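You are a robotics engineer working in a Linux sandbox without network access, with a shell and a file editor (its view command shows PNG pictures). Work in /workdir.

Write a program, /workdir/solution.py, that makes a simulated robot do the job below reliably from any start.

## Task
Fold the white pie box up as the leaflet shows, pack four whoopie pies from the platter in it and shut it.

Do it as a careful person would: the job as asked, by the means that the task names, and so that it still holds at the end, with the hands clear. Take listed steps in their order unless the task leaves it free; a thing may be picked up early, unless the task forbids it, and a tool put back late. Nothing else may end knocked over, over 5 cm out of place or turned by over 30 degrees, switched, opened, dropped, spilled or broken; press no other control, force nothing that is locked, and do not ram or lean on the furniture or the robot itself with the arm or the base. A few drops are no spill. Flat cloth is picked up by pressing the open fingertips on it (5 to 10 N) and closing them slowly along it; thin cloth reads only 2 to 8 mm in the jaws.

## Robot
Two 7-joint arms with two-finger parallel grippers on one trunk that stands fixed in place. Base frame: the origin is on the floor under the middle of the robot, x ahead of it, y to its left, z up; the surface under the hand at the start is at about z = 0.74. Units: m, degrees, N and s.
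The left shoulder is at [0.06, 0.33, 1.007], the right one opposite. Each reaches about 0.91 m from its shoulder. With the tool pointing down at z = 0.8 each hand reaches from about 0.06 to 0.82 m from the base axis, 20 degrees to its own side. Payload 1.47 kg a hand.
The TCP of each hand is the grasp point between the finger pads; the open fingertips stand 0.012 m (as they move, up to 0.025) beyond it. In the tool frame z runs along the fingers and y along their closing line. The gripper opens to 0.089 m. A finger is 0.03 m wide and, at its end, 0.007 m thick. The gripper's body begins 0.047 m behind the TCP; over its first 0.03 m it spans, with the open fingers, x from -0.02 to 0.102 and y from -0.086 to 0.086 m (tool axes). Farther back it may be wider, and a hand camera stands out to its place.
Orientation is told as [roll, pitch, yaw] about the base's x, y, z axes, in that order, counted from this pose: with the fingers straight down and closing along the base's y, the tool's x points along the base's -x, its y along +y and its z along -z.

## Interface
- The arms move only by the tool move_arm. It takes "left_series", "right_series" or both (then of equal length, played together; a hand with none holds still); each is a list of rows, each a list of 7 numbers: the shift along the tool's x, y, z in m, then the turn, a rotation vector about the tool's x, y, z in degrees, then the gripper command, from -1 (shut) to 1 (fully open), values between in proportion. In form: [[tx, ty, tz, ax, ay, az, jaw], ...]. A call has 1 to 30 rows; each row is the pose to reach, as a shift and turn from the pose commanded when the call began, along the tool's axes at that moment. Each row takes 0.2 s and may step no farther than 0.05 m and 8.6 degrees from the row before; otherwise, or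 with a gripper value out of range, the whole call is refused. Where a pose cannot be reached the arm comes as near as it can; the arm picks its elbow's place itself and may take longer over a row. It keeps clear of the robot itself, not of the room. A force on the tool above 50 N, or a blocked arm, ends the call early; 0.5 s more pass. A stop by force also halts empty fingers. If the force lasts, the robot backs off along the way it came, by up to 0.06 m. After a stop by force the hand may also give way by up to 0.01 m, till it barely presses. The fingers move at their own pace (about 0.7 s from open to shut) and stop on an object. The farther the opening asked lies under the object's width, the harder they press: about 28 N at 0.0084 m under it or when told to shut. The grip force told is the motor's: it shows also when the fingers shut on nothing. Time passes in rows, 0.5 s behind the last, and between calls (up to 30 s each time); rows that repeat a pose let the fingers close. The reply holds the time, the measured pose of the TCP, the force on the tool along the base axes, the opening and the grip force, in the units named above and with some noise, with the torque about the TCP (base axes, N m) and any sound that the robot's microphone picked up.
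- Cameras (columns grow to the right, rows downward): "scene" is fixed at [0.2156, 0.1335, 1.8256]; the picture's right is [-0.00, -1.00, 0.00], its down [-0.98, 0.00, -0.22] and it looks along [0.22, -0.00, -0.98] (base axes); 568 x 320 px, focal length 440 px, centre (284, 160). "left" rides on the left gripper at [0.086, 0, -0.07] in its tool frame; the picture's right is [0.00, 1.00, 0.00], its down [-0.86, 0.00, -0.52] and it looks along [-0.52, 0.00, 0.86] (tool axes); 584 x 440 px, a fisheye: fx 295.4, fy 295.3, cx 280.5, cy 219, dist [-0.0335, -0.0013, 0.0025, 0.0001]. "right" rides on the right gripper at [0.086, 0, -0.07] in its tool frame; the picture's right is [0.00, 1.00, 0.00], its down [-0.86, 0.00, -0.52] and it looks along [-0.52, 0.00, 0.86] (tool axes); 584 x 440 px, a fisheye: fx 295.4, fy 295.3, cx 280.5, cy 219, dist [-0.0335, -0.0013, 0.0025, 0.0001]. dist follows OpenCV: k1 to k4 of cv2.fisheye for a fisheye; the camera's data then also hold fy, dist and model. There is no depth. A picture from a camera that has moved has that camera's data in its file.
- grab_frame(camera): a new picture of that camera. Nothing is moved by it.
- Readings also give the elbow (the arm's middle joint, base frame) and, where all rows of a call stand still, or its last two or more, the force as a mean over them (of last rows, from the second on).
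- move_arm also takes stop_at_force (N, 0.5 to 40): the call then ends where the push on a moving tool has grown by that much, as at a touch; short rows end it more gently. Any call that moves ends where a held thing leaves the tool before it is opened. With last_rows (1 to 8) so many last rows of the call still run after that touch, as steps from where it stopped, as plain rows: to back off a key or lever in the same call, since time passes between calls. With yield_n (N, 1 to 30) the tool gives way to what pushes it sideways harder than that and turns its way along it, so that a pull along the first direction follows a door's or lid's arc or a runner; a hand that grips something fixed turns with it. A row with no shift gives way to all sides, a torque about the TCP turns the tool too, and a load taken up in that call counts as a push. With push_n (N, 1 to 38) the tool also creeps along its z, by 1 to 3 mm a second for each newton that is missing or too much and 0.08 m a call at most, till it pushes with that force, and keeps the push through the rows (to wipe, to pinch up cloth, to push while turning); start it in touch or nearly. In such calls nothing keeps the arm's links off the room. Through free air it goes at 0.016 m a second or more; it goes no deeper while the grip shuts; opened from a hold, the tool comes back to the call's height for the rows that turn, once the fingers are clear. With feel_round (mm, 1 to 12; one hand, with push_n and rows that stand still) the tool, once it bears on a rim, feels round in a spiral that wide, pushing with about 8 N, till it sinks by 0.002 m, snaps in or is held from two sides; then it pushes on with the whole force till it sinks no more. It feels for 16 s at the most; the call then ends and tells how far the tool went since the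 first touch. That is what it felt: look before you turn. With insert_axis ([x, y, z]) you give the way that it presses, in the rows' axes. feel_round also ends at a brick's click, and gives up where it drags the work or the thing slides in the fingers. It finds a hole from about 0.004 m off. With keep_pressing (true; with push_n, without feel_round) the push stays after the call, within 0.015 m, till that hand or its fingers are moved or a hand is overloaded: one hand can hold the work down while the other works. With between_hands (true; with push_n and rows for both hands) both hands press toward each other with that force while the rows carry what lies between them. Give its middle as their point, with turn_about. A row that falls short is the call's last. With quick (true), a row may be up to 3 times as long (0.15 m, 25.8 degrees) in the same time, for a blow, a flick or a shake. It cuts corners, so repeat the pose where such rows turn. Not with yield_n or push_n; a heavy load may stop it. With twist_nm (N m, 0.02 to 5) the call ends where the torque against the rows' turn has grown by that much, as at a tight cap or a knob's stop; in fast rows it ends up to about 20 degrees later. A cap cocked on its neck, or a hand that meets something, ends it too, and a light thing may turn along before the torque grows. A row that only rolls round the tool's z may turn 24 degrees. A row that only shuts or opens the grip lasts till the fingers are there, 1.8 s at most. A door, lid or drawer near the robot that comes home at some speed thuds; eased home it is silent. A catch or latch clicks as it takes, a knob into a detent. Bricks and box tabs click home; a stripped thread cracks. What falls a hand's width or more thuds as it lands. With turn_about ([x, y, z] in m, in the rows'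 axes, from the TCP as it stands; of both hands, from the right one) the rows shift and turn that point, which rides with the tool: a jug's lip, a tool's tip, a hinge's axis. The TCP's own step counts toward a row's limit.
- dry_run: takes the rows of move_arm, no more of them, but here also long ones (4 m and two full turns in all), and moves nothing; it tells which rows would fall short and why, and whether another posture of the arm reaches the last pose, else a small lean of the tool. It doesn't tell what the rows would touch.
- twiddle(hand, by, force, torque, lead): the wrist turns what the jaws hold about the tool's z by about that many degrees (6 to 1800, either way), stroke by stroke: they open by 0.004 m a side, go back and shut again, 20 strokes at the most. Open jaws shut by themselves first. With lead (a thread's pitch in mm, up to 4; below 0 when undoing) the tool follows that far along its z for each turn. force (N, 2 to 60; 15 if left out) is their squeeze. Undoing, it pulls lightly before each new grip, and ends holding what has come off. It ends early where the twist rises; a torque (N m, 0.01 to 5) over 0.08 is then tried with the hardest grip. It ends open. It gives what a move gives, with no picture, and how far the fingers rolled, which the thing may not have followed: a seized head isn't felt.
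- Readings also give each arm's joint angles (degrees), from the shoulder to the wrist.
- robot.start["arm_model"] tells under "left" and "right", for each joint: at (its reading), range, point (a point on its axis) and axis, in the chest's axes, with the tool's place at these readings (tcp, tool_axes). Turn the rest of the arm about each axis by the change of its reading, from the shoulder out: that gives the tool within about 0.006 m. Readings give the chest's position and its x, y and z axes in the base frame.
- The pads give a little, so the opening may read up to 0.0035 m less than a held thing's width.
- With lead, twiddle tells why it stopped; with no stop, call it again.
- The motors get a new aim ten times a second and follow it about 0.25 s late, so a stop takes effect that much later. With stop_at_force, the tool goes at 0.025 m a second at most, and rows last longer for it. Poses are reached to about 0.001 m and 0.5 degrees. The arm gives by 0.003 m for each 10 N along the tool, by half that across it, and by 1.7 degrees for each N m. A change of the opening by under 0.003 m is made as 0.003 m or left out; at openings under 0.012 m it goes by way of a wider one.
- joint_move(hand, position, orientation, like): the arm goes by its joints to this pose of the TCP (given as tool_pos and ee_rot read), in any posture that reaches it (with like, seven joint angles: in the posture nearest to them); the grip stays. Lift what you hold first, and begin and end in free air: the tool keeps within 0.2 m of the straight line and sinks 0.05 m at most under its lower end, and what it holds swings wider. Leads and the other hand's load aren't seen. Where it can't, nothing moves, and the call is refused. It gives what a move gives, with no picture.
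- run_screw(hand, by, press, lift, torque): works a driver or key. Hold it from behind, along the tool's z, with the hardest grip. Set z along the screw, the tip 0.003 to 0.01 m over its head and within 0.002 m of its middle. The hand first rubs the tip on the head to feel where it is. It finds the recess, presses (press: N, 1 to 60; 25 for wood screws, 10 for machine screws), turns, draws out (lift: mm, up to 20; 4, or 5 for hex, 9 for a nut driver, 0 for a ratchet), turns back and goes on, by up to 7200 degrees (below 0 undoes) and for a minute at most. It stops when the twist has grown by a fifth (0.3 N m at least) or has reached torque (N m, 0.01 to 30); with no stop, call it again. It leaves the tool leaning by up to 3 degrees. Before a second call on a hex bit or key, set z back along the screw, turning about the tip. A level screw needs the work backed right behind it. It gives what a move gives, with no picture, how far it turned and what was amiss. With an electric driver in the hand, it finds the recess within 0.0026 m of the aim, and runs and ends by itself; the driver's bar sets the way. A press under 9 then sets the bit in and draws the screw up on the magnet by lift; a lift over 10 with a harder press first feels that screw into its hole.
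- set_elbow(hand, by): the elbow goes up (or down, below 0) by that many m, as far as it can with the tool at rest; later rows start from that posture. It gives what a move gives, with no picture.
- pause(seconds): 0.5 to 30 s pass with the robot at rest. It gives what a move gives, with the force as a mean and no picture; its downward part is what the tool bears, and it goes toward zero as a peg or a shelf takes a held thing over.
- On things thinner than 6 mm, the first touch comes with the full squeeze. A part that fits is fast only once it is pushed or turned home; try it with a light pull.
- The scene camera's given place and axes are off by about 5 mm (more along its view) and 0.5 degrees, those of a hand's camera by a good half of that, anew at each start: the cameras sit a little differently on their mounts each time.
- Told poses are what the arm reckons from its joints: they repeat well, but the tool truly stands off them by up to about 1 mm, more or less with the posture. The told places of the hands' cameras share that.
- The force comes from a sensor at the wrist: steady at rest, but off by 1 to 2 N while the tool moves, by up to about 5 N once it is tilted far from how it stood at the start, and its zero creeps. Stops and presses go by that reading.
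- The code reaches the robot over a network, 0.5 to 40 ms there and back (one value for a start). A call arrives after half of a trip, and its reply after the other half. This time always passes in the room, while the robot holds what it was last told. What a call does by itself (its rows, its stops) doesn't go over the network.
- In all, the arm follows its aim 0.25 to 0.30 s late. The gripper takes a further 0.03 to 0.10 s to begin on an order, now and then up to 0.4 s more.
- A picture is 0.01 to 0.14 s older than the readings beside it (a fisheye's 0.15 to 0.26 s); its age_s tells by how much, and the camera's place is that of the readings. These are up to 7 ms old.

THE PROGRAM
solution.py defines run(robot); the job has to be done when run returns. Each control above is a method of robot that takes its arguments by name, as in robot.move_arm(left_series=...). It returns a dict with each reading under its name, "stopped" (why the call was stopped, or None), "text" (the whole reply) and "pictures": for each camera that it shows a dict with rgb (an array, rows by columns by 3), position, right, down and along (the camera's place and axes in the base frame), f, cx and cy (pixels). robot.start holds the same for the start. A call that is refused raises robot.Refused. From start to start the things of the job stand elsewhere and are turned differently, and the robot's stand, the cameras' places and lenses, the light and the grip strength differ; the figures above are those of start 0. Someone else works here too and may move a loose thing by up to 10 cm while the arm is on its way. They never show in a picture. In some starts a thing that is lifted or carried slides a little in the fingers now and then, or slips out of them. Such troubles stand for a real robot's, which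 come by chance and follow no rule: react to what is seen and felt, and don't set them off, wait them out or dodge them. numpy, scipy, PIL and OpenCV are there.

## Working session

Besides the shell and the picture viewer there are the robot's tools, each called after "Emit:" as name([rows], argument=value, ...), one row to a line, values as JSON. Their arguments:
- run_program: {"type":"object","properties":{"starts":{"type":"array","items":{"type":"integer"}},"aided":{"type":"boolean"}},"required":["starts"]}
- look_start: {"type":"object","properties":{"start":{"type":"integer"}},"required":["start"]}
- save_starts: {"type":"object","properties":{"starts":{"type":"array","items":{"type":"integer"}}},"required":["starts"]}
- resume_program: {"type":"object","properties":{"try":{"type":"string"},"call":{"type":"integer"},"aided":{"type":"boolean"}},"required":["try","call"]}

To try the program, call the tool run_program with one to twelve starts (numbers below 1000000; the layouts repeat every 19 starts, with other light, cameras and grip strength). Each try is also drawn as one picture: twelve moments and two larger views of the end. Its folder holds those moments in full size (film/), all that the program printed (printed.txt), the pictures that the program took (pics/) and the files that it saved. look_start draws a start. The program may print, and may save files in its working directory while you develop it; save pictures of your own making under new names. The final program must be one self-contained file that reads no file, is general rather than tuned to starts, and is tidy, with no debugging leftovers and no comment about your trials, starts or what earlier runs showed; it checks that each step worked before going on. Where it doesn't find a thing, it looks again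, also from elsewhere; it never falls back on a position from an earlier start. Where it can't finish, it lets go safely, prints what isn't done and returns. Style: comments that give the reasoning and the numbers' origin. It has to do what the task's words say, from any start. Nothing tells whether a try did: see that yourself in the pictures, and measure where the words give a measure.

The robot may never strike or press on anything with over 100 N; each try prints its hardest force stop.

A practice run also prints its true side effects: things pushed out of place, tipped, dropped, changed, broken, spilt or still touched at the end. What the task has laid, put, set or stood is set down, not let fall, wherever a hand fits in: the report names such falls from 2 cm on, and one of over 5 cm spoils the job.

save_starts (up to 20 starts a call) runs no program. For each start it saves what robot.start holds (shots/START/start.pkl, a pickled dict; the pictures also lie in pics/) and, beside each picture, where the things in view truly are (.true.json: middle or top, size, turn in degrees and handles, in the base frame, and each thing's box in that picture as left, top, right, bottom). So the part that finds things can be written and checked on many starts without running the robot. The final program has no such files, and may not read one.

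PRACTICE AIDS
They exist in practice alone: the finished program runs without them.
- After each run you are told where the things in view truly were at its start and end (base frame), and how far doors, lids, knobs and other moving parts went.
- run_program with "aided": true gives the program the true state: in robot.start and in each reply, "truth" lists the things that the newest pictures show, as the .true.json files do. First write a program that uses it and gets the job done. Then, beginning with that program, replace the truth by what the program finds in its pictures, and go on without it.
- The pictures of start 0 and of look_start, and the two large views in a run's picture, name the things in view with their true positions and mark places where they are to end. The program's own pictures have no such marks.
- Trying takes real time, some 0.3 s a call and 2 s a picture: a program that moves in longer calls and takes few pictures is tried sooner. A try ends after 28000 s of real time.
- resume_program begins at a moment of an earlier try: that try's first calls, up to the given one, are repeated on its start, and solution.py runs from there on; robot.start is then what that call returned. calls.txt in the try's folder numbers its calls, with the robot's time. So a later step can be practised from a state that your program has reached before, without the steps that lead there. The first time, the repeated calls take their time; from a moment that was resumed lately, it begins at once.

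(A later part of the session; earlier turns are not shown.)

```bash
cd /workdir; python3 - <<'E'
import json,pickle,glob
for i in range(19):
    T={}
    for c in ['scene','left','right']:
        for t in json.load(open(f'shots/{i}/pics/000_{c}.true.json'))['things']:
            T[(t['name'],tuple(t.get('centre',t.get('top'))))]=t
    d=pickle.load(open(f'shots/{i}/start.pkl','rb'))
    g=lambda n:([t for k,t in T.items() if k[0].endswith(n)] or [dict(centre=None,yaw=None,size=None)])
    b=g('box')[0];p=g('platter')[0];l=g('leaflet')[0]
    print(i,'box',b['centre'],b['size'],b['yaw'],'plat',p['centre'],p['yaw'],'leaf',l['centre'],l['yaw'],len(g('whoopie pie')),g('whoopie pie')[0]['size'],d['left_tool_pos'],d['right_tool_pos'],d['left_ee_rot'],d['right_ee_rot'], d['pictures']['scene']['position'])
    if i==3: print(g('wing'))
E
cat > solution.py <<'E'
import numpy as np
from scipy.spatial.transform import Rotation as Rot
R0=np.diag([-1.,1,-1])
def run(robot):
    print(robot.start['text'])
    print([m for m in dir(robot) if not m.startswith('_')])
    # look at the leaflet with the left hand: camera upside-down normally
    for pos,ori in [((0.50,0.22,0.98),(0,-40,0)),((0.55,0.12,0.96),(0,-40,0)),((0.55,0.32,0.96),(0,-40,0)),((0.56,0.22,0.90),(0,-35,0)),((0.58,0.12,0.87),(0,-35,0)),((0.58,0.32,0.87),(0,-35,0)),((0.46,0.25,0.95),(0,20,0)),((0.46,0.50,0.95),(0,20,0)),((0.44,0.10,0.85),(0,20,0))]:
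        try:
            r=robot.joint_move(hand='left',position=list(pos),orientation=list(ori))
            print(r['text'])
            r=robot.grab_frame(camera='left')
            print(r['text'], r.keys())
        except robot.Refused as e:
            print('ref',e)
    r=robot.move_arm(left_series=[[0,0,0,0,0,0,-1]]*4)
    print(r['text'],r['pictures'].keys())
E
```

```text
0 box [0.443, 0.244, 0.741] [0.183, 0.193, 0.003] -5.0 plat [0.537, -0.167, 0.746] 32.0 leaf [0.745, 0.223, 0.873] -92.0 4 [0.054, 0.054, 0.028] [0.4415, 0.1368, 1.0363] [0.4133, -0.2078, 1.0192] [0.1, 0.1, 0.0] [0.0, 0.0, 0.1] [0.2156 0.1335 1.8256]
1 box [0.485, 0.202, 0.741] [0.183, 0.193, 0.003] 11.0 plat [0.541, -0.171, 0.746] 60.0 leaf None None 4 [0.054, 0.054, 0.028] [0.4406, 0.1413, 1.0274] [0.4365, -0.1555, 1.0538] [0.0, 0.0, 0.0] [0.0, -0.1, -0.1] [-0.2633  1.0109  1.5339]
2 box [0.391, 0.222, 0.741] [0.183, 0.193, 0.003] 20.0 plat [0.522, -0.137, 0.746] -58.0 leaf [0.687, 0.251, 0.873] -88.0 4 [0.054, 0.054, 0.028] [0.4371, 0.2594, 1.0493] [0.5497, -0.3301, 0.9662] [0.1, -0.2, 0.0] [0.0, 0.0, 0.0] [0.1479 0.9615 1.3892]
3 box [0.388, 0.124, 0.741] [0.183, 0.193, 0.003] -21.0 plat [0.406, -0.27, 0.746] -147.0 leaf [0.768, 0.185, 0.873] -95.0 4 [0.054, 0.054, 0.028] [0.5275, 0.0833, 1.0303] [0.4007, -0.3642, 1.0647] [-0.1, 0.0, 0.1] [0.0, 0.0, 0.0] [0.1709 0.8154 1.4004]
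[{'name': 'white pie box right lid wing', 'centre': [0.574, 0.313, 0.741], 'handles': [[0.592, 0.319, 0.741]], 'moves': 'turns', 'axis': [-0.35, -0.94, 0.0], 'pivot': [0.554, 0.317, 0.741], 'now': 0.0, 'shut_open': [90.0, 0.0], 'box': [547, 210, 572, 243]}]
4 box [0.506, 0.218, 0.741] [0.183, 0.193, 0.003] 0.0 plat [0.494, -0.193, 0.746] -25.0 leaf None None 4 [0.054, 0.054, 0.028] [0.4825, 0.2271, 0.9753] [0.5678, -0.2869, 0.9999] [0.0, 0.1, 0.1] [0.0, 0.0, 0.0] [0.2941 0.0705 1.8462]
5 box [0.464, 0.189, 0.741] [0.183, 0.193, 0.003] -18.0 plat [0.37, -0.131, 0.746] -64.0 leaf None None 4 [0.054, 0.054, 0.028] [0.4364, 0.1531, 0.9915] [0.4288, -0.1739, 1.0294] [-0.1, 0.1, 0.2] [0.1, 0.0, 0.1] [0.1583 0.0915 1.7715]
6 box [0.363, 0.136, 0.741] [0.183, 0.193, 0.003] 11.0 plat [0.451, -0.199, 0.746] 4.0 leaf None None 4 [0.054, 0.054, 0.028] [0.3714, 0.1244, 1.0793] [0.4192, -0.1966, 1.0758] [0.0, 0.0, 0.1] [0.0, -0.1, 0.0] [-0.0729 -0.3734  1.5376]
7 box [0.48, 0.09, 0.741] [0.183, 0.193, 0.003] -9.0 plat None None leaf None None 4 [0.054, 0.054, 0.028] [0.4615, 0.032, 1.0007] [0.3836, -0.3284, 1.0635] [0.0, 0.0, 0.0] [0.0, 0.0, 0.2] [ 0.2    -0.1446  1.7708]
8 box [0.417, 0.252, 0.741] [0.183, 0.193, 0.003] 23.0 plat [0.555, -0.122, 0.746] -119.0 leaf [0.763, 0.341, 0.873] -74.0 4 [0.054, 0.054, 0.028] [0.5784, 0.2197, 0.9798] [0.4453, -0.2307, 1.0091] [0.0, 0.0, 0.0] [0.0, 0.1, 0.0] [-0.1046  0.8559  1.3827]
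9 box [0.414, 0.171, 0.741] [0.183, 0.193, 0.003] -3.0 plat [0.544, -0.127, 0.746] 95.0 leaf None None 4 [0.054, 0.054, 0.028] [0.412, 0.2107, 1.0337] [0.415, -0.2047, 1.0294] [0.0, 0.0, 0.1] [0.0, 0.0, 0.0] [ 0.1804 -0.0386  1.7566]
10 box [0.45, 0.097, 0.741] [0.183, 0.193, 0.003] -14.0 plat [0.472, -0.279, 0.746] -116.0 leaf None None 4 [0.054, 0.054, 0.028] [0.4621, 0.0249, 1.0491] [0.4156, -0.3931, 1.0626] [0.0, 0.0, -0.1] [-0.1, -0.2, -0.1] [0.241  0.1996 1.8033]
11 box [0.404, 0.21, 0.741] [0.183, 0.193, 0.003] -22.0 plat [0.554, -0.201, 0.746] -129.0 leaf None None 4 [0.054, 0.054, 0.028] [0.4388, 0.1469, 1.0266] [0.5819, -0.2283, 0.9807] [0.0, 0.0, 0.1] [-0.1, 0.0, 0.1] [0.2221 0.0823 1.8212]
12 box [0.414, 0.116, 0.741] [0.183, 0.193, 0.003] -30.0 plat [0.449, -0.258, 0.746] 32.0 leaf None None 4 [0.054, 0.054, 0.028] [0.3868, 0.0602, 1.0767] [0.4525, -0.4542, 1.0257] [-0.1, -0.1, 0.0] [0.0, 0.0, -0.2] [0.3542 0.7679 1.4967]
13 box [0.492, 0.208, 0.741] [0.183, 0.193, 0.003] 20.0 plat [0.505, -0.187, 0.746] -92.0 leaf None None 4 [0.054, 0.054, 0.028] [0.43, 0.1705, 1.0482] [0.4097, -0.2154, 1.0813] [0.0, 0.0, 0.0] [0.0, 0.0, 0.0] [ 0.0481 -0.154   2.099 ]
14 box [0.448, 0.243, 0.741] [0.183, 0.193, 0.003] 27.0 plat [0.439, -0.153, 0.746] -156.0 leaf None None 4 [0.054, 0.054, 0.028] [0.4333, 0.1624, 1.0418] [0.4162, -0.2021, 1.0563] [0.0, 0.0, 0.0] [-0.1, 0.0, 0.0] [0.2163 0.0731 1.8406]
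15 box [0.387, 0.213, 0.741] [0.183, 0.193, 0.003] -7.0 plat [0.357, -0.147, 0.746] -88.0 leaf [0.696, 0.299, 0.873] -90.0 4 [0.054, 0.054, 0.028] [0.4933, 0.1869, 0.9725] [0.4214, -0.1893, 1.0461] [0.0, -0.1, 0.1] [0.0, 0.1, 0.2] [0.1154 0.8037 1.5586]
16 box [0.414, 0.165, 0.741] [0.183, 0.193, 0.003] 0.0 plat [0.44, -0.174, 0.746] -20.0 leaf None None 4 [0.054, 0.054, 0.028] [0.4322, 0.1659, 1.0474] [0.4298, -0.1724, 1.0751] [0.1, 0.0, 0.0] [0.0, 0.0, -0.1] [0.1642 0.8106 1.4586]
17 box [0.504, 0.289, 0.741] [0.183, 0.193, 0.003] -2.0 plat [0.617, -0.12, 0.746] -91.0 leaf None None 4 [0.054, 0.054, 0.028] [0.4147, 0.2052, 1.0824] [0.4457, -0.1244, 1.0037] [-0.1, 0.0, 0.0] [0.0, 0.0, 0.1] [0.1209 0.9262 1.4432]
18 box [0.373, 0.286, 0.741] [0.183, 0.193, 0.003] -17.0 plat [0.422, -0.133, 0.746] -151.0 leaf [0.734, 0.229, 0.873] -75.0 4 [0.054, 0.054, 0.028] [0.4295, 0.1725, 1.0154] [0.4356, -0.1573, 1.0221] [0.1, 0.0, 0.0] [0.0, 0.0, -0.1] [-0.0287 -0.1074  2.1334]
```

Emit:
run_program(starts=[0], aided=true)

```text
start 0: the program ran to its end; ended at 20 s after 19 calls; force stops 0; side effects: none; picture: runs/002_start0/film.png
truly, at the start (base frame, m): white pie box middle [0.443, 0.244, 0.741], turned -5.0 degrees; whoopie pie middle [0.549, -0.105, 0.766], turned 172.0 degrees; white pie box inside top [0.443, 0.246, 0.743], turned -5.0 degrees; whoopie pie middle [0.598, -0.183, 0.766], turned 102.0 degrees; whoopie pie middle [0.476, -0.151, 0.766], turned -118.0 degrees; whoopie pie middle [0.525, -0.229, 0.766], turned 32.0 degrees; white pie box front wall middle [0.431, 0.122, 0.741], turned to -0.0 degrees (shut 90.0, open 0.0); white pie box wall top middle [0.428, 0.093, 0.741], turned to -0.0 degrees (shut 90.0, open 0.0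); platter middle [0.537, -0.167, 0.746], turned 32.0 degrees; white pie box inner wall middle [0.426, 0.065, 0.741], turned to 0.0 degrees (shut 90.0, open 0.0); white pie box right front ear middle [0.548, 0.111, 0.741], turned to -0.0 degrees (shut 90.0, open 0.0); white pie box left front ear middle [0.315, 0.133, 0.741], turned to -0.0 degrees (shut 90.0, open 0.0); white pie box right side middle [0.559, 0.233, 0.741], turned to 0.0 degrees (shut 90.0, open 0.0); white pie box left side middle [0.326, 0.255, 0.741], turned to 0.0 degrees (shut 90.0, open 0.0); white pie box back wall middle [0.454, 0.366, 0.741], turned to -0.0 degrees (shut 90.0, open 0.0); leaflet middle [0.745, 0.223, 0.873], turned -92.0 degrees
truly, at the end (base frame, m): white pie box middle [0.443, 0.244, 0.741], turned -5.0 degrees; whoopie pie middle [0.549, -0.105, 0.766], turned 172.0 degrees; white pie box inside top [0.443, 0.246, 0.743], turned -5.0 degrees; whoopie pie middle [0.598, -0.183, 0.766], turned 102.0 degrees; whoopie pie middle [0.476, -0.151, 0.766], turned -118.0 degrees; whoopie pie middle [0.525, -0.229, 0.766], turned 32.0 degrees; white pie box wall top middle [0.428, 0.093, 0.741], turned to -0.0 degrees (shut 90.0, open 0.0); white pie box front wall middle [0.431, 0.122, 0.741], turned to -0.0 degrees (shut 90.0, open 0.0); white pie box inner wall middle [0.426, 0.065, 0.741], turned to 0.0 degrees (shut 90.0, open 0.0); white pie box right front ear middle [0.548, 0.111, 0.741], turned to -0.0 degrees (shut 90.0, open 0.0); white pie box left front ear middle [0.315, 0.133, 0.741], turned to -0.0 degrees (shut 90.0, open 0.0); white pie box right side middle [0.559, 0.233, 0.741], turned to 0.0 degrees (shut 90.0, open 0.0); white pie box left side middle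 [0.326, 0.255, 0.741], turned to 0.0 degrees (shut 90.0, open 0.0); white pie box back wall middle [0.454, 0.366, 0.741], turned to -0.0 degrees (shut 90.0, open 0.0); platter middle [0.537, -0.167, 0.746], turned 32.0 degrees; white pie box right back ear middle [0.571, 0.354, 0.741], turned to 0.0 degrees (shut 90.0, open 0.0)
truly, parts that move: white pie box front wall turns from 90 (shut) to 0 (open) degrees: -0 at the start, -0 to -0 on the way, -0 at the end; white pie box wall top turns from 90 (shut) to 0 (open) degrees: -0 at the start, -0 to -0 on the way, -0 at the end; white pie box inner wall turns from 90 (shut) to 0 (open) degrees: 0 at the start, 0 to 0 on the way, 0 at the end; white pie box right front ear turns from 90 (shut) to 0 (open) degrees: -0 at the start, -0 to -0 on the way, -0 at the end; white pie box left front ear turns from 90 (shut) to 0 (open) degrees: -0 at the start, -0 to -0 on the way, -0 at the end; white pie box right side turns from 90 (shut) to 0 (open) degrees: 0 at the start, 0 to 0 on the way, 0 at the end; white pie box left side turns from 90 (shut) to 0 (open) degrees: 0 at the start, 0 to 0 on the way, 0 at the end; white pie box back wall turns from 90 (shut) to 0 (open) degrees: -0 at the start, -0 to -0 on the way, -0 at the end
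sition: [0.0, -0.0, 1.007]
chest axes: [[1.0, -0.0001, 0.0], [0.0001, 1.0, 0.0], [0.0, 0.0, 1.0]]
taken dict_keys(['stopped', 'text', 'taken', 'truth', 'pictures'])
time_s: 14.3
left_tool_pos: [0.4596, 0.4997, 0.9496]
left_ee_rot: [0.1, 19.9, 0.0]
left_wrist_force: [0.8, 0.2, 0.0]
left_moment: [-0.06, 0.12, -0.02]
left_opening: 0.0889
left_grip_force: 0.0
left_joint angles: [6.1, 51.2, -54.4, 67.7, -153.6, -93.9, -43.1]
left_elbow: [0.3108, 0.3461, 1.167]
right_tool_pos: [0.4132, -0.2076, 1.0193]
right_ee_rot: [0.0, 0.0, 0.1]
right_wrist_force: [0.2, -0.1, -0.1]
right_moment: [0.02, 0.03, 0.0]
right_opening: 0.0889
right_grip_force: 0.1
right_joint angles: [79.2, -33.3, -48.3, 127.2, -24.8, 77.6, -138.4]
right_elbow: [0.0739, -0.4661, 1.271]
chest position: [0.0, -0.0, 1.007]
chest axes: [[1.0, 0.0002, 0.0], [-0.0002, 1.0, 0.0], [0.0, 0.0, 1.0]]
taken dict_keys(['stopped', 'text', 'taken', 'truth', 'pictures'])
time_s: 16.8
left_tool_pos: [0.4405, 0.101, 0.8498]
left_ee_rot: [0.1, 19.8, 0.0]
left_wrist_force: [0.7, 0.4, 0.4]
left_moment: [-0.07, 0.09, -0.01]
left_opening: 0.0889
left_grip_force: 0.2
left_joint angles: [44.6, 52.7, -35.3, 73.3, -147.0, -83.1, 5.8]
left_elbow: [0.266, 0.1702, 1.1501]
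right_tool_pos: [0.4132, -0.208, 1.0193]
right_ee_rot: [0.0, 0.0, 0.1]
right_wrist_force: [0.2, -0.1, -0.1]
right_moment: [0.01, 0.03, 0.0]
right_opening: 0.0889
right_grip_force: 0.1
right_joint angles: [79.2, -33.3, -48.3, 127.2, -24.8, 77.6, -138.4]
right_elbow: [0.074, -0.4671, 1.271]
chest position: [0.0, -0.0, 1.007]
chest axes: [[1.0, 0.0, 0.0], [0.0, 1.0, 0.0], [0.0, 0.0, 1.0]]
taken dict_keys(['stopped', 'text', 'taken', 'truth', 'pictures'])
time_s: 19.5
left_tool_pos: [0.4402, 0.1, 0.8504]
left_ee_rot: [0.1, 19.8, 0.0]
left_wrist_force: [0.7, 0.6, 0.4]
left_mean force: [0.76, 0.23, 0.3]
left_moment: [-0.09, 0.09, 0.01]
left_opening: 0.0
left_grip_force: 22.7
left_joint angles: [44.7, 52.7, -35.3, 73.1, -147.0, -83.2, 5.9]
left_elbow: [0.2662, 0.1687, 1.15]
right_tool_pos: [0.4131, -0.2081, 1.0193]
right_ee_rot: [0.0, 0.0, 0.1]
right_wrist_force: [0.2, 0.0, -0.1]
right_mean force: [0.2, -0.1, -0.09]
right_moment: [0.01, 0.02, 0.0]
right_opening: 0.0889
right_grip_force: 0.1
right_joint angles: [79.1, -33.3, -48.3, 127.2, -24.8, 77.6, -138.4]
right_elbow: [0.074, -0.4671, 1.271]
left joints allow a turn about the tool's z of: [200.0, -180.0]
chest position: [0.0, -0.0, 1.007]
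chest axes: [[1.0, 0.0, 0.0], [0.0, 1.0, 0.0], [0.0, 0.0, 1.0]] dict_keys([])
```

```bash
cd /workdir; ls -R runs/002_start0 | head -70; cat runs/002_start0/calls.txt; grep -n "ref\|\['" runs/002_start0/printed.txt | cut -c1-400
```

```text
runs/002_start0:
calls.txt
film
film.png
pics
printed.txt
solution.py

runs/002_start0/film:
00_0s.png
01_0s.png
02_5s.png
03_5s.png
04_5s.png
05_11s.png
06_11s.png
07_17s.png
08_17s.png
09_17s.png
10_20s.png
11_20s.png

runs/002_start0/pics:
000_left.json
000_left.png
000_right.json
000_right.png
000_scene.json
000_scene.png
002_left.json
002_left.png
004_left.json
004_left.png
007_left.json
007_left.png
009_left.json
009_left.png
011_left.json
011_left.png
014_left.json
014_left.png
016_left.json
016_left.png
018_left.json
018_left.png
021_left.json
021_left.png
1 1.8 s joint_move
2 1.8 s grab_frame
3 2.9 s joint_move
4 2.9 s grab_frame
5 5.1 s joint_move
6 5.1 s grab_frame
7 7.0 s joint_move
8 7.0 s grab_frame
9 8.2 s joint_move
10 8.2 s grab_frame
11 10.7 s joint_move
12 10.7 s grab_frame
13 12.8 s joint_move
14 12.8 s grab_frame
15 14.3 s joint_move
16 14.4 s grab_frame
17 16.8 s joint_move
18 16.8 s grab_frame
19 19.5 s move_arm
20:['Refused', 'start']
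40:taken dict_keys(['stopped', 'text', 'taken', 'truth', 'pictures'])
60:taken dict_keys(['stopped', 'text', 'taken', 'truth', 'pictures'])
80:taken dict_keys(['stopped', 'text', 'taken', 'truth', 'pictures'])
100:taken dict_keys(['stopped', 'text', 'taken', 'truth', 'pictures'])
120:taken dict_keys(['stopped', 'text', 'taken', 'truth', 'pictures'])
140:taken dict_keys(['stopped', 'text', 'taken', 'truth', 'pictures'])
160:taken dict_keys(['stopped', 'text', 'taken', 'truth', 'pictures'])
180:taken dict_keys(['stopped', 'text', 'taken', 'truth', 'pictures'])
200:taken dict_keys(['stopped', 'text', 'taken', 'truth', 'pictures'])
```

View /workdir/runs/002_start0/film.png

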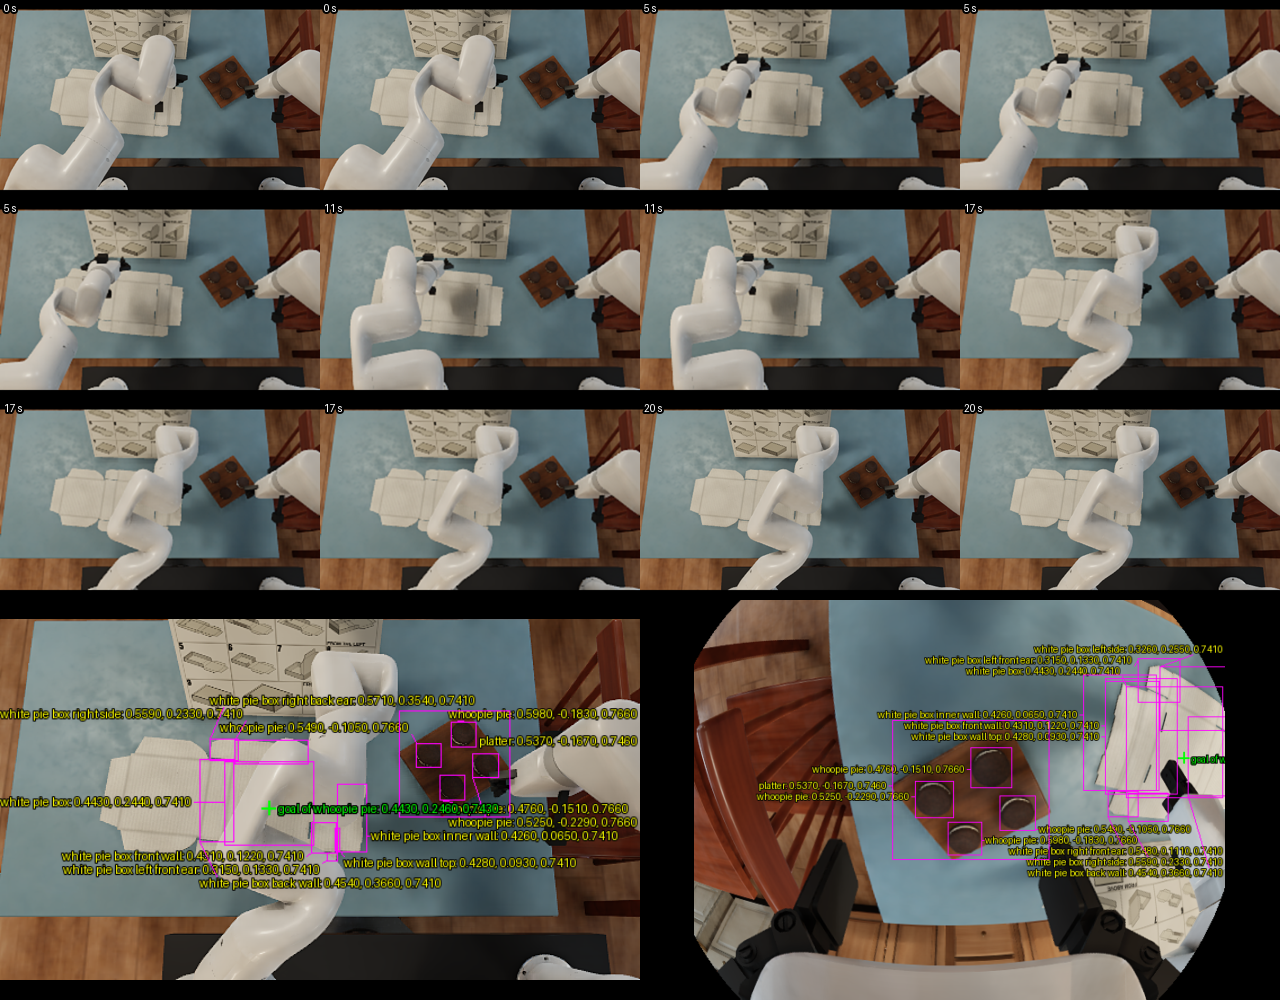

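```bash
cd /workdir; python3 -c "
from PIL import Image
fs=['002','004','007','009','011','014']
im=Image.new('RGB',(584*3,440*2))
for i,f in enumerate(fs):
    im.paste(Image.open(f'runs/002_start0/pics/{f}_left.png').rotate(180),((i%3)*584,(i//3)*440))
im.save('/tmp/m1.png')
fs=['016','018','021']
im=Image.new('RGB',(584*3,440))
for i,f in enumerate(fs):
    im.paste(Image.open(f'runs/002_start0/pics/{f}_left.png').rotate(180),((i%3)*584,(i//3)*440))
im.save('/tmp/m2.png')
"
```

```text
(no output)
```

View /tmp/m1.png

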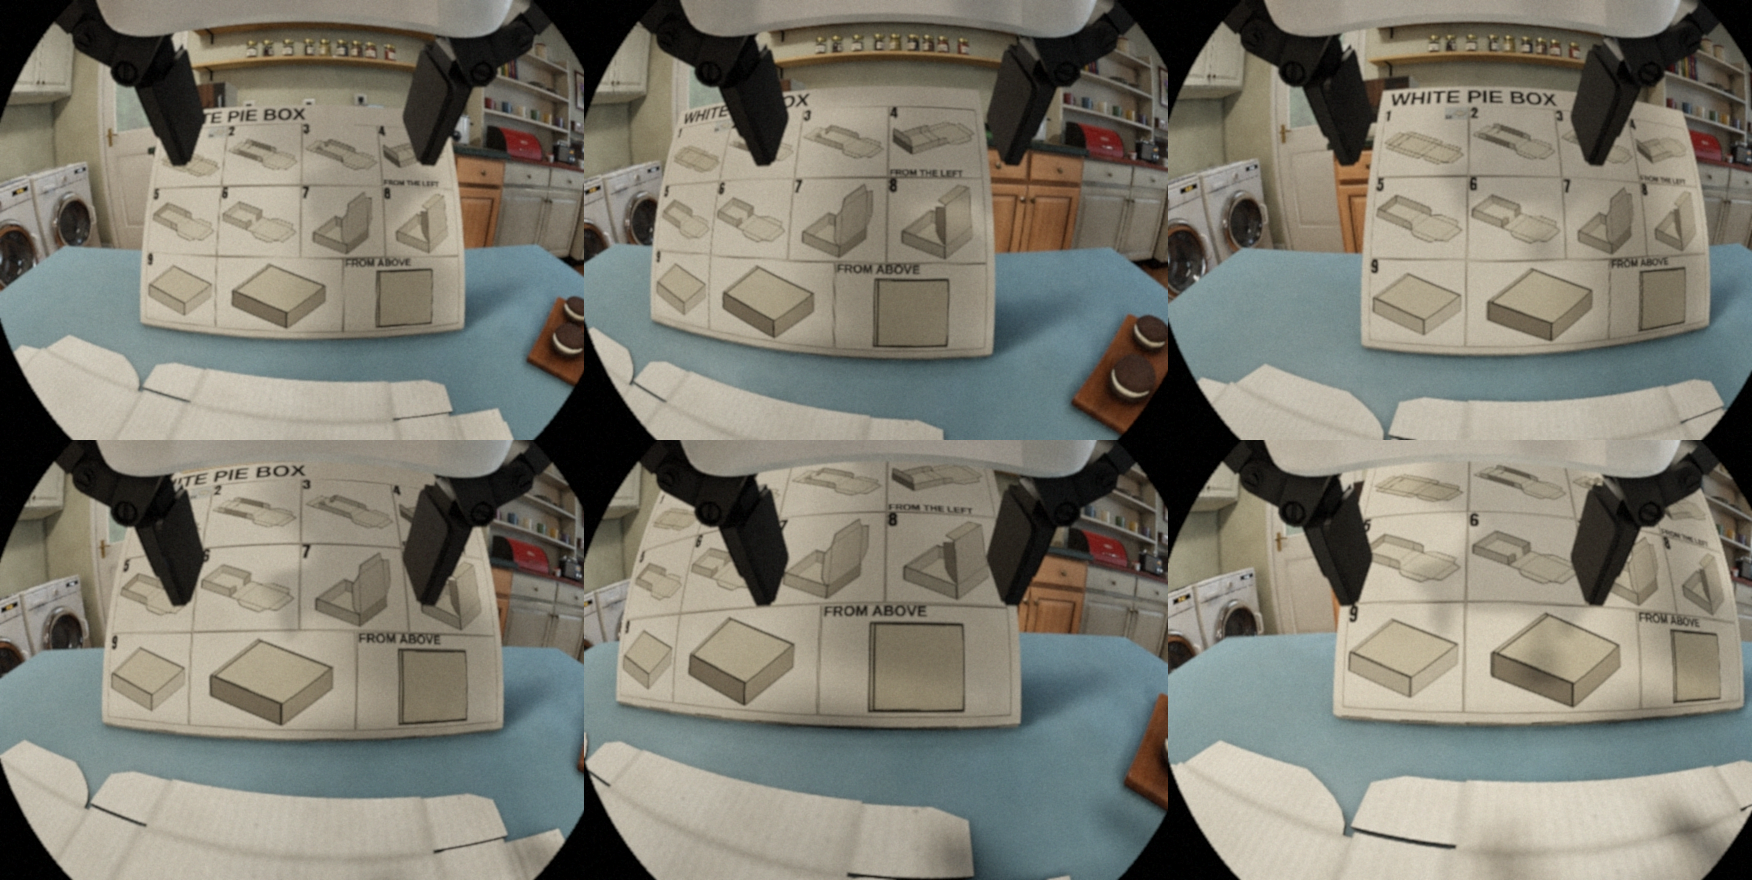

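View /tmp/m2.png

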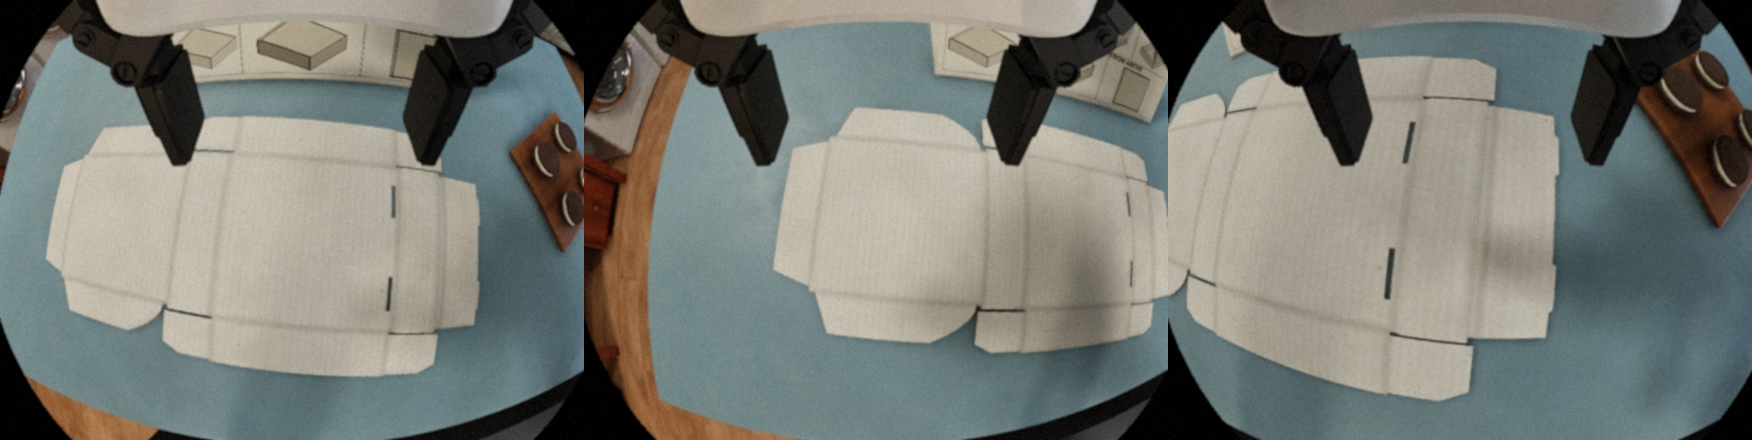

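```bash
cd /workdir; cat > solution.py <<'E'
import numpy as np, pickle
from scipy.spatial.transform import Rotation as Rot
R0=np.diag([-1.,1,-1])
def run(robot):
    P=[]
    L=[((0.55,0.22,1.00),(0,-40,0))]
    for y in (0.37,0.27,0.17,0.07): L.append(((0.70,y,1.04),(0,-25,0)))
    for y in (0.07,0.17,0.27,0.37): L.append(((0.67,y,0.95),(0,-25,0)))
    L+=[((0.55,0.22,1.00),(0,-40,0))]
    for y in (0.1,0.2,0.3,0.4,0.5,0.6):
        L.append(((0.48,y,0.88),(0,28,0)))
    for y in (0.55,0.4,0.25,0.1):
        L.append(((0.40,y,0.83),(0,20,0)))
    for y in (0.1,0.25,0.4,0.55):
        L.append(((0.53,y,0.83),(0,15,0)))
    for pos,ori in L:
        try:
            r=robot.joint_move(hand='left',position=list(pos),orientation=list(ori))
            robot.pause(seconds=0.5)
            r=robot.grab_frame(camera='left')
            print([ (t['name'],t.get('pivot'),t.get('centre'),t.get('handles'),t.get('shut_open')) for t in r['truth']['things'] if 'lid' in t['name']] if isinstance(r['truth'],dict) else [ (t['name'],t.get('pivot'),t.get('centre'),t.get('handles'),t.get('shut_open')) for t in r['truth'] if 'lid' in t['name']])
        except robot.Refused as e:
            print('ref',e)
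E
```

```text
(no output)
```

Emit:
run_program(starts=[0], aided=true)

```text
start 0: the program ran to its end; ended at 64 s after 72 calls; force stops 0; side effects: none; picture: runs/003_start0/film.png
truly, at the start (base frame, m): white pie box middle [0.443, 0.244, 0.741], turned -5.0 degrees; whoopie pie middle [0.549, -0.105, 0.766], turned 172.0 degrees; white pie box inside top [0.443, 0.246, 0.743], turned -5.0 degrees; whoopie pie middle [0.598, -0.183, 0.766], turned 102.0 degrees; whoopie pie middle [0.476, -0.151, 0.766], turned -118.0 degrees; whoopie pie middle [0.525, -0.229, 0.766], turned 32.0 degrees; white pie box front wall middle [0.431, 0.122, 0.741], turned to -0.0 degrees (shut 90.0, open 0.0); white pie box wall top middle [0.428, 0.093, 0.741], turned to -0.0 degrees (shut 90.0, open 0.0); platter middle [0.537, -0.167, 0.746], turned 32.0 degrees; white pie box inner wall middle [0.426, 0.065, 0.741], turned to 0.0 degrees (shut 90.0, open 0.0); white pie box right front ear middle [0.548, 0.111, 0.741], turned to -0.0 degrees (shut 90.0, open 0.0); white pie box left front ear middle [0.315, 0.133, 0.741], turned to -0.0 degrees (shut 90.0, open 0.0); white pie box right side middle [0.559, 0.233, 0.741], turned to 0.0 degrees (shut 90.0, open 0.0); white pie box left side middle [0.326, 0.255, 0.741], turned to 0.0 degrees (shut 90.0, open 0.0); white pie box back wall middle [0.454, 0.366, 0.741], turned to -0.0 degrees (shut 90.0, open 0.0); leaflet middle [0.745, 0.223, 0.873], turned -92.0 degrees
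truly, at the end (base frame, m): white pie box middle [0.443, 0.244, 0.741], turned -5.0 degrees; whoopie pie middle [0.549, -0.105, 0.766], turned 172.0 degrees; white pie box inside top [0.443, 0.246, 0.743], turned -5.0 degrees; whoopie pie middle [0.598, -0.183, 0.766], turned 102.0 degrees; whoopie pie middle [0.476, -0.151, 0.766], turned -118.0 degrees; whoopie pie middle [0.525, -0.229, 0.766], turned 32.0 degrees; white pie box lid flap middle [0.476, 0.594, 0.741], turned to 0.0 degrees (shut 90.0, open 0.0); white pie box right lid wing middle [0.572, 0.476, 0.741], turned to 0.0 degrees (shut 90.0, open 0.0); white pie box lid middle [0.465, 0.482, 0.741], turned to 0.0 degrees (shut 90.0, open 0.0); white pie box left lid wing middle [0.359, 0.496, 0.741], turned to 0.0 degrees (shut 90.0, open 0.0); white pie box back wall middle [0.454, 0.366, 0.741], turned to -0.0 degrees (shut 90.0, open 0.0); white pie box right back ear middle [0.571, 0.354, 0.741], turned to 0.0 degrees (shut 90.0, open 0.0); white pie box left back ear middle [0.338, 0.376, 0.741], turned to 0.0 degrees (shut 90.0, open 0.0); platter middle [0.537, -0.167, 0.746], turned 32.0 degrees; white pie box right side middle [0.559, 0.233, 0.741], turned to 0.0 degrees (shut 90.0, open 0.0); white pie box left side middle [0.326, 0.255, 0.741], turned to 0.0 degrees (shut 90.0, open 0.0)
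truly, parts that move: white pie box front wall turns from 90 (shut) to 0 (open) degrees: -0 at the start, -0 to -0 on the way, -0 at the end; white pie box wall top turns from 90 (shut) to 0 (open) degrees: -0 at the start, -0 to -0 on the way, -0 at the end; white pie box inner wall turns from 90 (shut) to 0 (open) degrees: 0 at the start, 0 to 0 on the way, 0 at the end; white pie box right front ear turns from 90 (shut) to 0 (open) degrees: -0 at the start, -0 to -0 on the way, -0 at the end; white pie box left front ear turns from 90 (shut) to 0 (open) degrees: -0 at the start, -0 to -0 on the way, -0 at the end; white pie box right side turns from 90 (shut) to 0 (open) degrees: 0 at the start, 0 to 0 on the way, 0 at the end; white pie box left side turns from 90 (shut) to 0 (open) degrees: 0 at the start, 0 to 0 on the way, 0 at the end; white pie box back wall turns from 90 (shut) to 0 (open) degrees: -0 at the start, -0 to -0 on the way, -0 at the end
52, 0.474, 0.741], [0.572, 0.476, 0.741], [[0.588, 0.486, 0.741]], [90.0, 0.0]), ('white pie box left lid wing', [0.379, 0.49, 0.741], [0.359, 0.496, 0.741], [[0.345, 0.509, 0.741]], [90.0, 0.0])]
[('white pie box lid flap', [0.474, 0.573, 0.741], [0.476, 0.594, 0.741], [[0.477, 0.608, 0.741]], [90.0, 0.0]), ('white pie box lid', [0.457, 0.391, 0.741], [0.465, 0.482, 0.741], None, [90.0, 0.0]), ('white pie box right lid wing', [0.552, 0.474, 0.741], [0.572, 0.476, 0.741], [[0.588, 0.486, 0.741]], [90.0, 0.0]), ('white pie box left lid wing', [0.379, 0.49, 0.741], [0.359, 0.496, 0.741], [[0.345, 0.509, 0.741]], [90.0, 0.0])]
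[('white pie box left lid wing', [0.379, 0.49, 0.741], [0.359, 0.496, 0.741], [[0.345, 0.509, 0.741]], [90.0, 0.0]), ('white pie box lid flap', [0.474, 0.573, 0.741], [0.476, 0.594, 0.741], [[0.477, 0.608, 0.741]], [90.0, 0.0]), ('white pie box lid', [0.457, 0.391, 0.741], [0.465, 0.482, 0.741], None, [90.0, 0.0]), ('white pie box right lid wing', [0.552, 0.474, 0.741], [0.572, 0.476, 0.741], [[0.588, 0.486, 0.741]], [90.0, 0.0])]
[('white pie box left lid wing', [0.379, 0.49, 0.741], [0.359, 0.496, 0.741], [[0.345, 0.509, 0.741]], [90.0, 0.0]), ('white pie box lid', [0.457, 0.391, 0.741], [0.465, 0.482, 0.741], None, [90.0, 0.0]), ('white pie box right lid wing', [0.552, 0.474, 0.741], [0.572, 0.476, 0.741], [[0.588, 0.486, 0.741]], [90.0, 0.0]), ('white pie box lid flap', [0.474, 0.573, 0.741], [0.476, 0.594, 0.741], [[0.477, 0.608, 0.741]], [90.0, 0.0])]
[]
[]
[]
[('white pie box right lid wing', [0.552, 0.474, 0.741], [0.572, 0.476, 0.741], [[0.588, 0.486, 0.741]], [90.0, 0.0])]
[('white pie box right lid wing', [0.552, 0.474, 0.741], [0.572, 0.476, 0.741], [[0.588, 0.486, 0.741]], [90.0, 0.0]), ('white pie box lid', [0.457, 0.391, 0.741], [0.465, 0.482, 0.741], None, [90.0, 0.0]), ('white pie box left lid wing', [0.379, 0.49, 0.741], [0.359, 0.496, 0.741], [[0.345, 0.509, 0.741]], [90.0, 0.0]), ('white pie box lid flap', [0.474, 0.573, 0.741], [0.476, 0.594, 0.741], [[0.477, 0.608, 0.741]], [90.0, 0.0])]
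[('white pie box lid flap', [0.474, 0.573, 0.741], [0.476, 0.594, 0.741], [[0.477, 0.608, 0.741]], [90.0, 0.0]), ('white pie box right lid wing', [0.552, 0.474, 0.741], [0.572, 0.476, 0.741], [[0.588, 0.486, 0.741]], [90.0, 0.0]), ('white pie box lid', [0.457, 0.391, 0.741], [0.465, 0.482, 0.741], None, [90.0, 0.0]), ('white pie box left lid wing', [0.379, 0.49, 0.741], [0.359, 0.496, 0.741], [[0.345, 0.509, 0.741]], [90.0, 0.0])]
```

```bash
cd /workdir; ls runs/003_start0/pics | grep png | tr '\n' ' '; cat > mont.py <<'E'
import sys,glob
from PIL import Image,ImageDraw
def mont(fs,out,cols=3,rot=True,scale=1.0):
    ims=[Image.open(f).convert('RGB') for f in fs]
    ims=[im.rotate(180) if (rot and 'scene' not in f and 'film' not in f) else im for im,f in zip(ims,fs)]
    ims=[im.resize((int(im.width*scale),int(im.height*scale)),Image.LANCZOS) for im in ims]
    W=max(i.width for i in ims);H=max(i.height for i in ims)
    M=Image.new('RGB',(W*cols,H*((len(ims)+cols-1)//cols)))
    for i,(im,f) in enumerate(zip(ims,fs)):
        ImageDraw.Draw(im).text((3,3),f.split('/')[-1],fill=(255,255,0))
        M.paste(im,((i%cols)*W,(i//cols)*H))
    M.save(out)
if __name__=='__main__':
    mont(sys.argv[3:],sys.argv[1],int(sys.argv[2]))
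E
python3 mont.py /tmp/m1.png 3 $(ls runs/003_start0/pics/*left.png | sed -n 2,10p)
```

```text
000_left.png 000_right.png 000_scene.png 003_left.png 007_left.png 010_left.png 014_left.png 017_left.png 021_left.png 024_left.png 027_left.png 031_left.png 034_left.png 038_left.png 041_left.png 045_left.png 048_left.png 051_left.png 055_left.png 058_left.png 062_left.png 065_left.png 069_left.png 072_left.png 076_left.png 079_left.png 083_left.png 
```

View /tmp/m1.png

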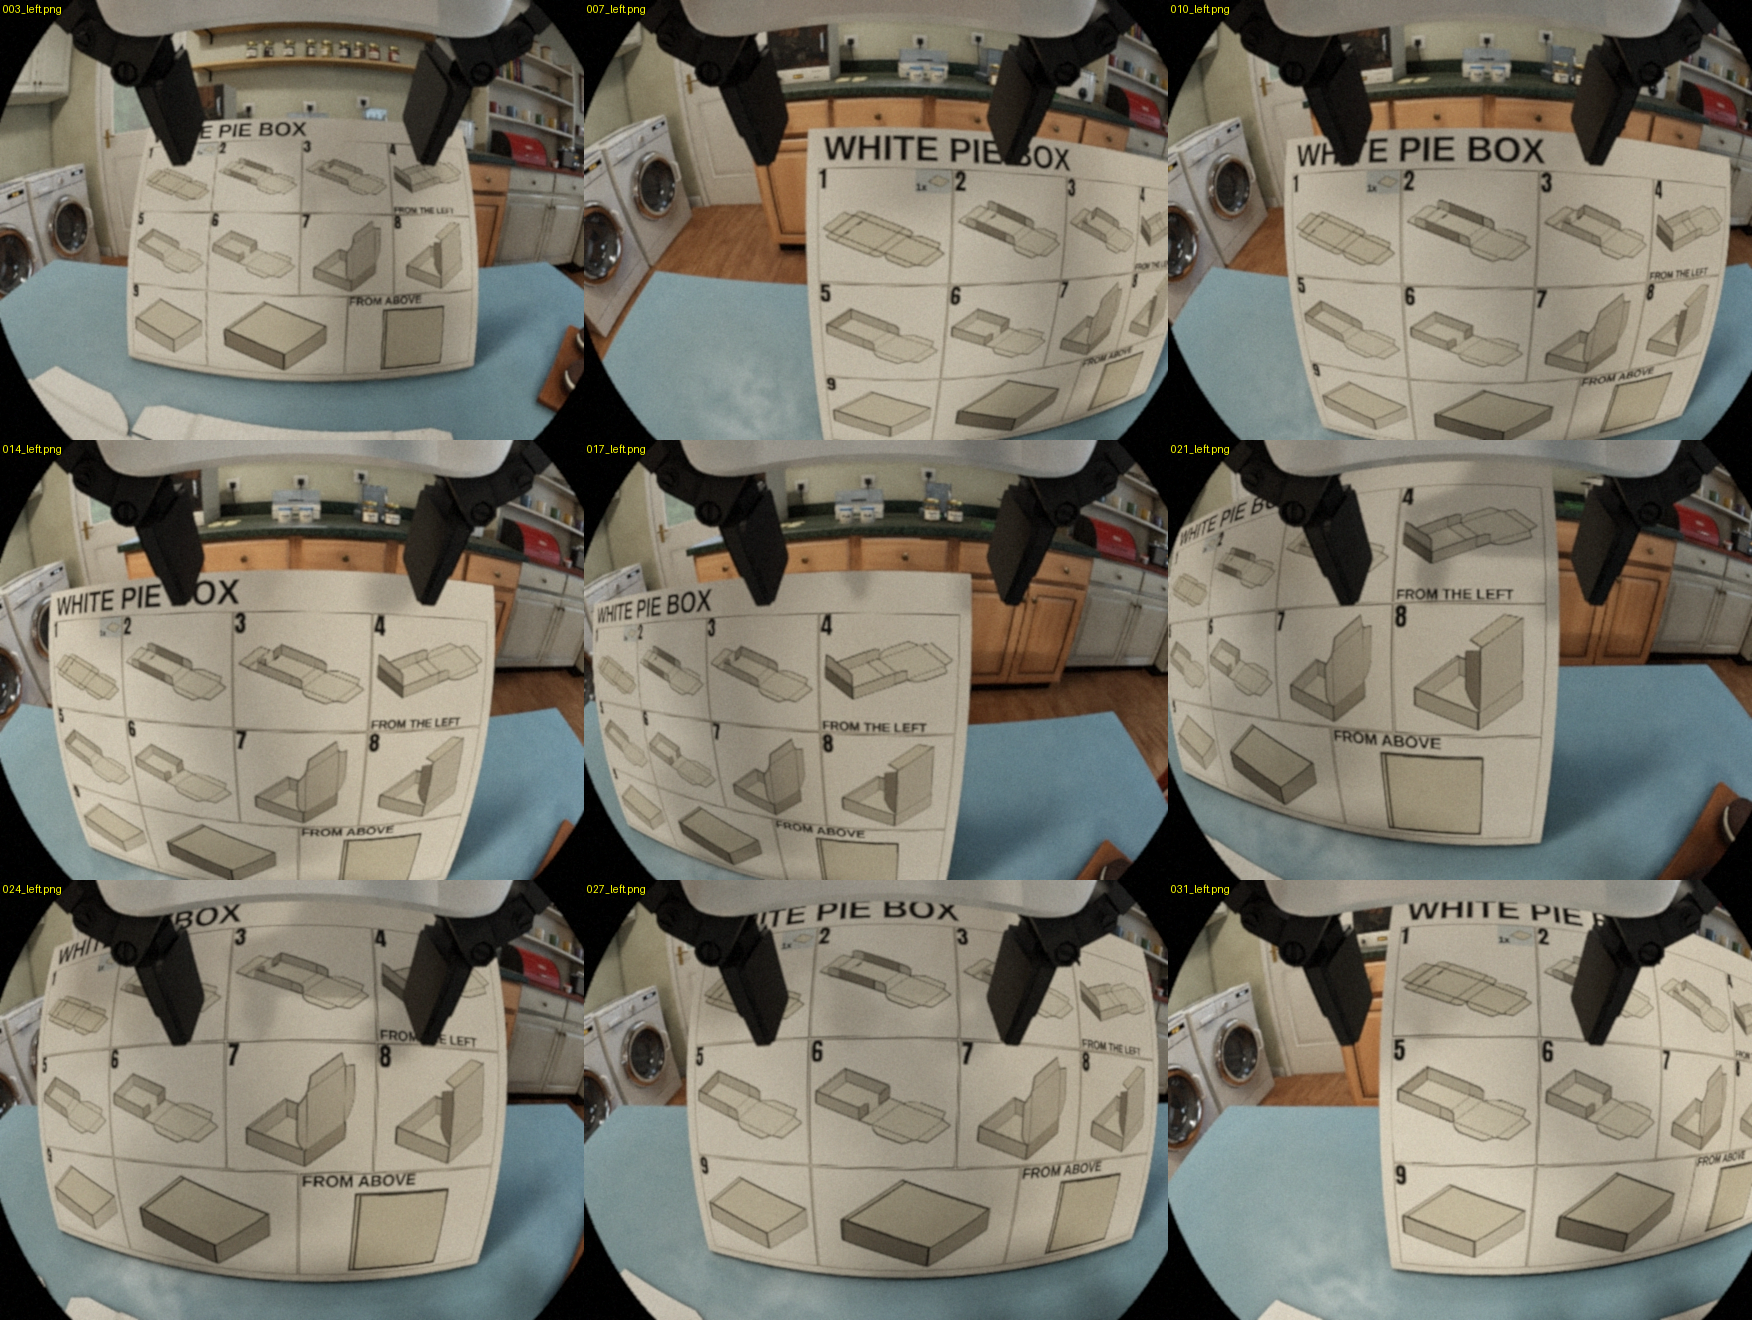

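```bash
cd /workdir; cat > tools.py <<'E'
import json,numpy as np,cv2
from PIL import Image
def load(p):
    c=json.load(open(p.replace('.png','.json')))
    c={k:(np.array(v) if isinstance(v,list) else v) for k,v in c.items()}
    c['rgb']=np.array(Image.open(p).convert('RGB'))
    return c
def project(c,P):
    d=np.asarray(P,float)-c['position']
    x,y,z=d@c['right'],d@c['down'],d@c['along']
    if c.get('model')=='fisheye':
        r=np.hypot(x,y)+1e-12; th=np.arctan2(r,z); k=c['dist']
        td=th*(1+k[0]*th**2+k[1]*th**4+k[2]*th**6+k[3]*th**8)
        return np.stack([c['cx']+c['f']*td*x/r,c['cy']+c['fy']*td*y/r],-1)
    return np.stack([c['cx']+c['f']*x/z,c['cy']+c['f']*y/z],-1)
def ortho(c,o,ex,ey,w,h,s):
    u,v=np.meshgrid(np.arange(w)*s,np.arange(h)*s)
    P=np.asarray(o)+u[...,None]*np.asarray(ex)+v[...,None]*np.asarray(ey)
    q=project(c,P).astype(np.float32)
    return cv2.remap(c['rgb'],q[...,0],q[...,1],cv2.INTER_CUBIC)
E
python3 - <<'E'
from PIL import Image
def crop(f,box):
    im=Image.open(f'runs/003_start0/pics/{f}_left.png').rotate(180).crop(box)
    return im.resize((im.width*3,im.height*3),Image.BICUBIC)
L=[('027',(225,40,395,170)),('024',(215,40,385,170)),('017',(230,170,400,300)),('031',(215,160,385,290)),('027',(215,160,385,290)),('024',(220,160,390,290)),('021',(215,160,385,290)),('031',(215,280,385,410)),('021',(190,280,360,410))]
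M=Image.new('RGB',(510*3,390*3))
for i,(f,b) in enumerate(L): M.paste(crop(f,b),((i%3)*510,(i//3)*390))
M.save('/tmp/m1.png')
from tools import *
import glob
fs=sorted(glob.glob('runs/003_start0/pics/*left.png'))[11:]
yaw=np.arctan2(-0.022,0.245+0.18) # rough
# box frame from pivots: front (0.434,0.148), flap (0.474,0.573)
v=np.array([0.040,0.425,0]);v/=np.linalg.norm(v);u=np.array([v[1],-v[0],0]);print(np.degrees(np.arctan2(u[1],u[0])))
C=np.array([0.443,0.244,0.743])
s=0.0004
acc=0;W=0
for f in fs:
    c=load(f)
    o=C+0.16*u+0.42*v
    w,h=int(0.66/s),int(0.32/s)
    im=ortho(c,o,-v,-u,w,h,s).astype(float)
    uu,vv=np.meshgrid(np.arange(w)*s,np.arange(h)*s)
    P=o-uu[...,None]*v-vv[...,None]*u
    q=project(c,P)
    ok=(q[...,1]<265)&(q[...,1]>3)&(np.hypot(q[...,0]-280,q[...,1]-219)<280)
    d=np.linalg.norm(P-c['position'],axis=-1)
    wt=ok*(0.15/d)**16
    acc=acc+im*wt[...,None];W=W+wt
im=(acc/(W[...,None]+1e-30)).clip(0,255).astype(np.uint8).copy()
np.save('/tmp/ortho.npy',im)
for t in np.arange(-0.22,0.42,0.02):
    x=int((0.42-t)/s); cv2.line(im,(x,0),(x,12),(255,255,0)); cv2.putText(im,'%d'%round(t*1000),(x-14,26),0,0.4,(255,255,0))
for t in np.arange(-0.14,0.16,0.02):
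    y=int((0.16-t)/s); cv2.line(im,(0,y),(12,y),(255,255,0)); cv2.putText(im,'%d'%round(t*1000),(14,y+4),0,0.4,(255,255,0))
Image.fromarray(im).save('/tmp/m2.png')
E
```

```text
-5.376705428050741
```

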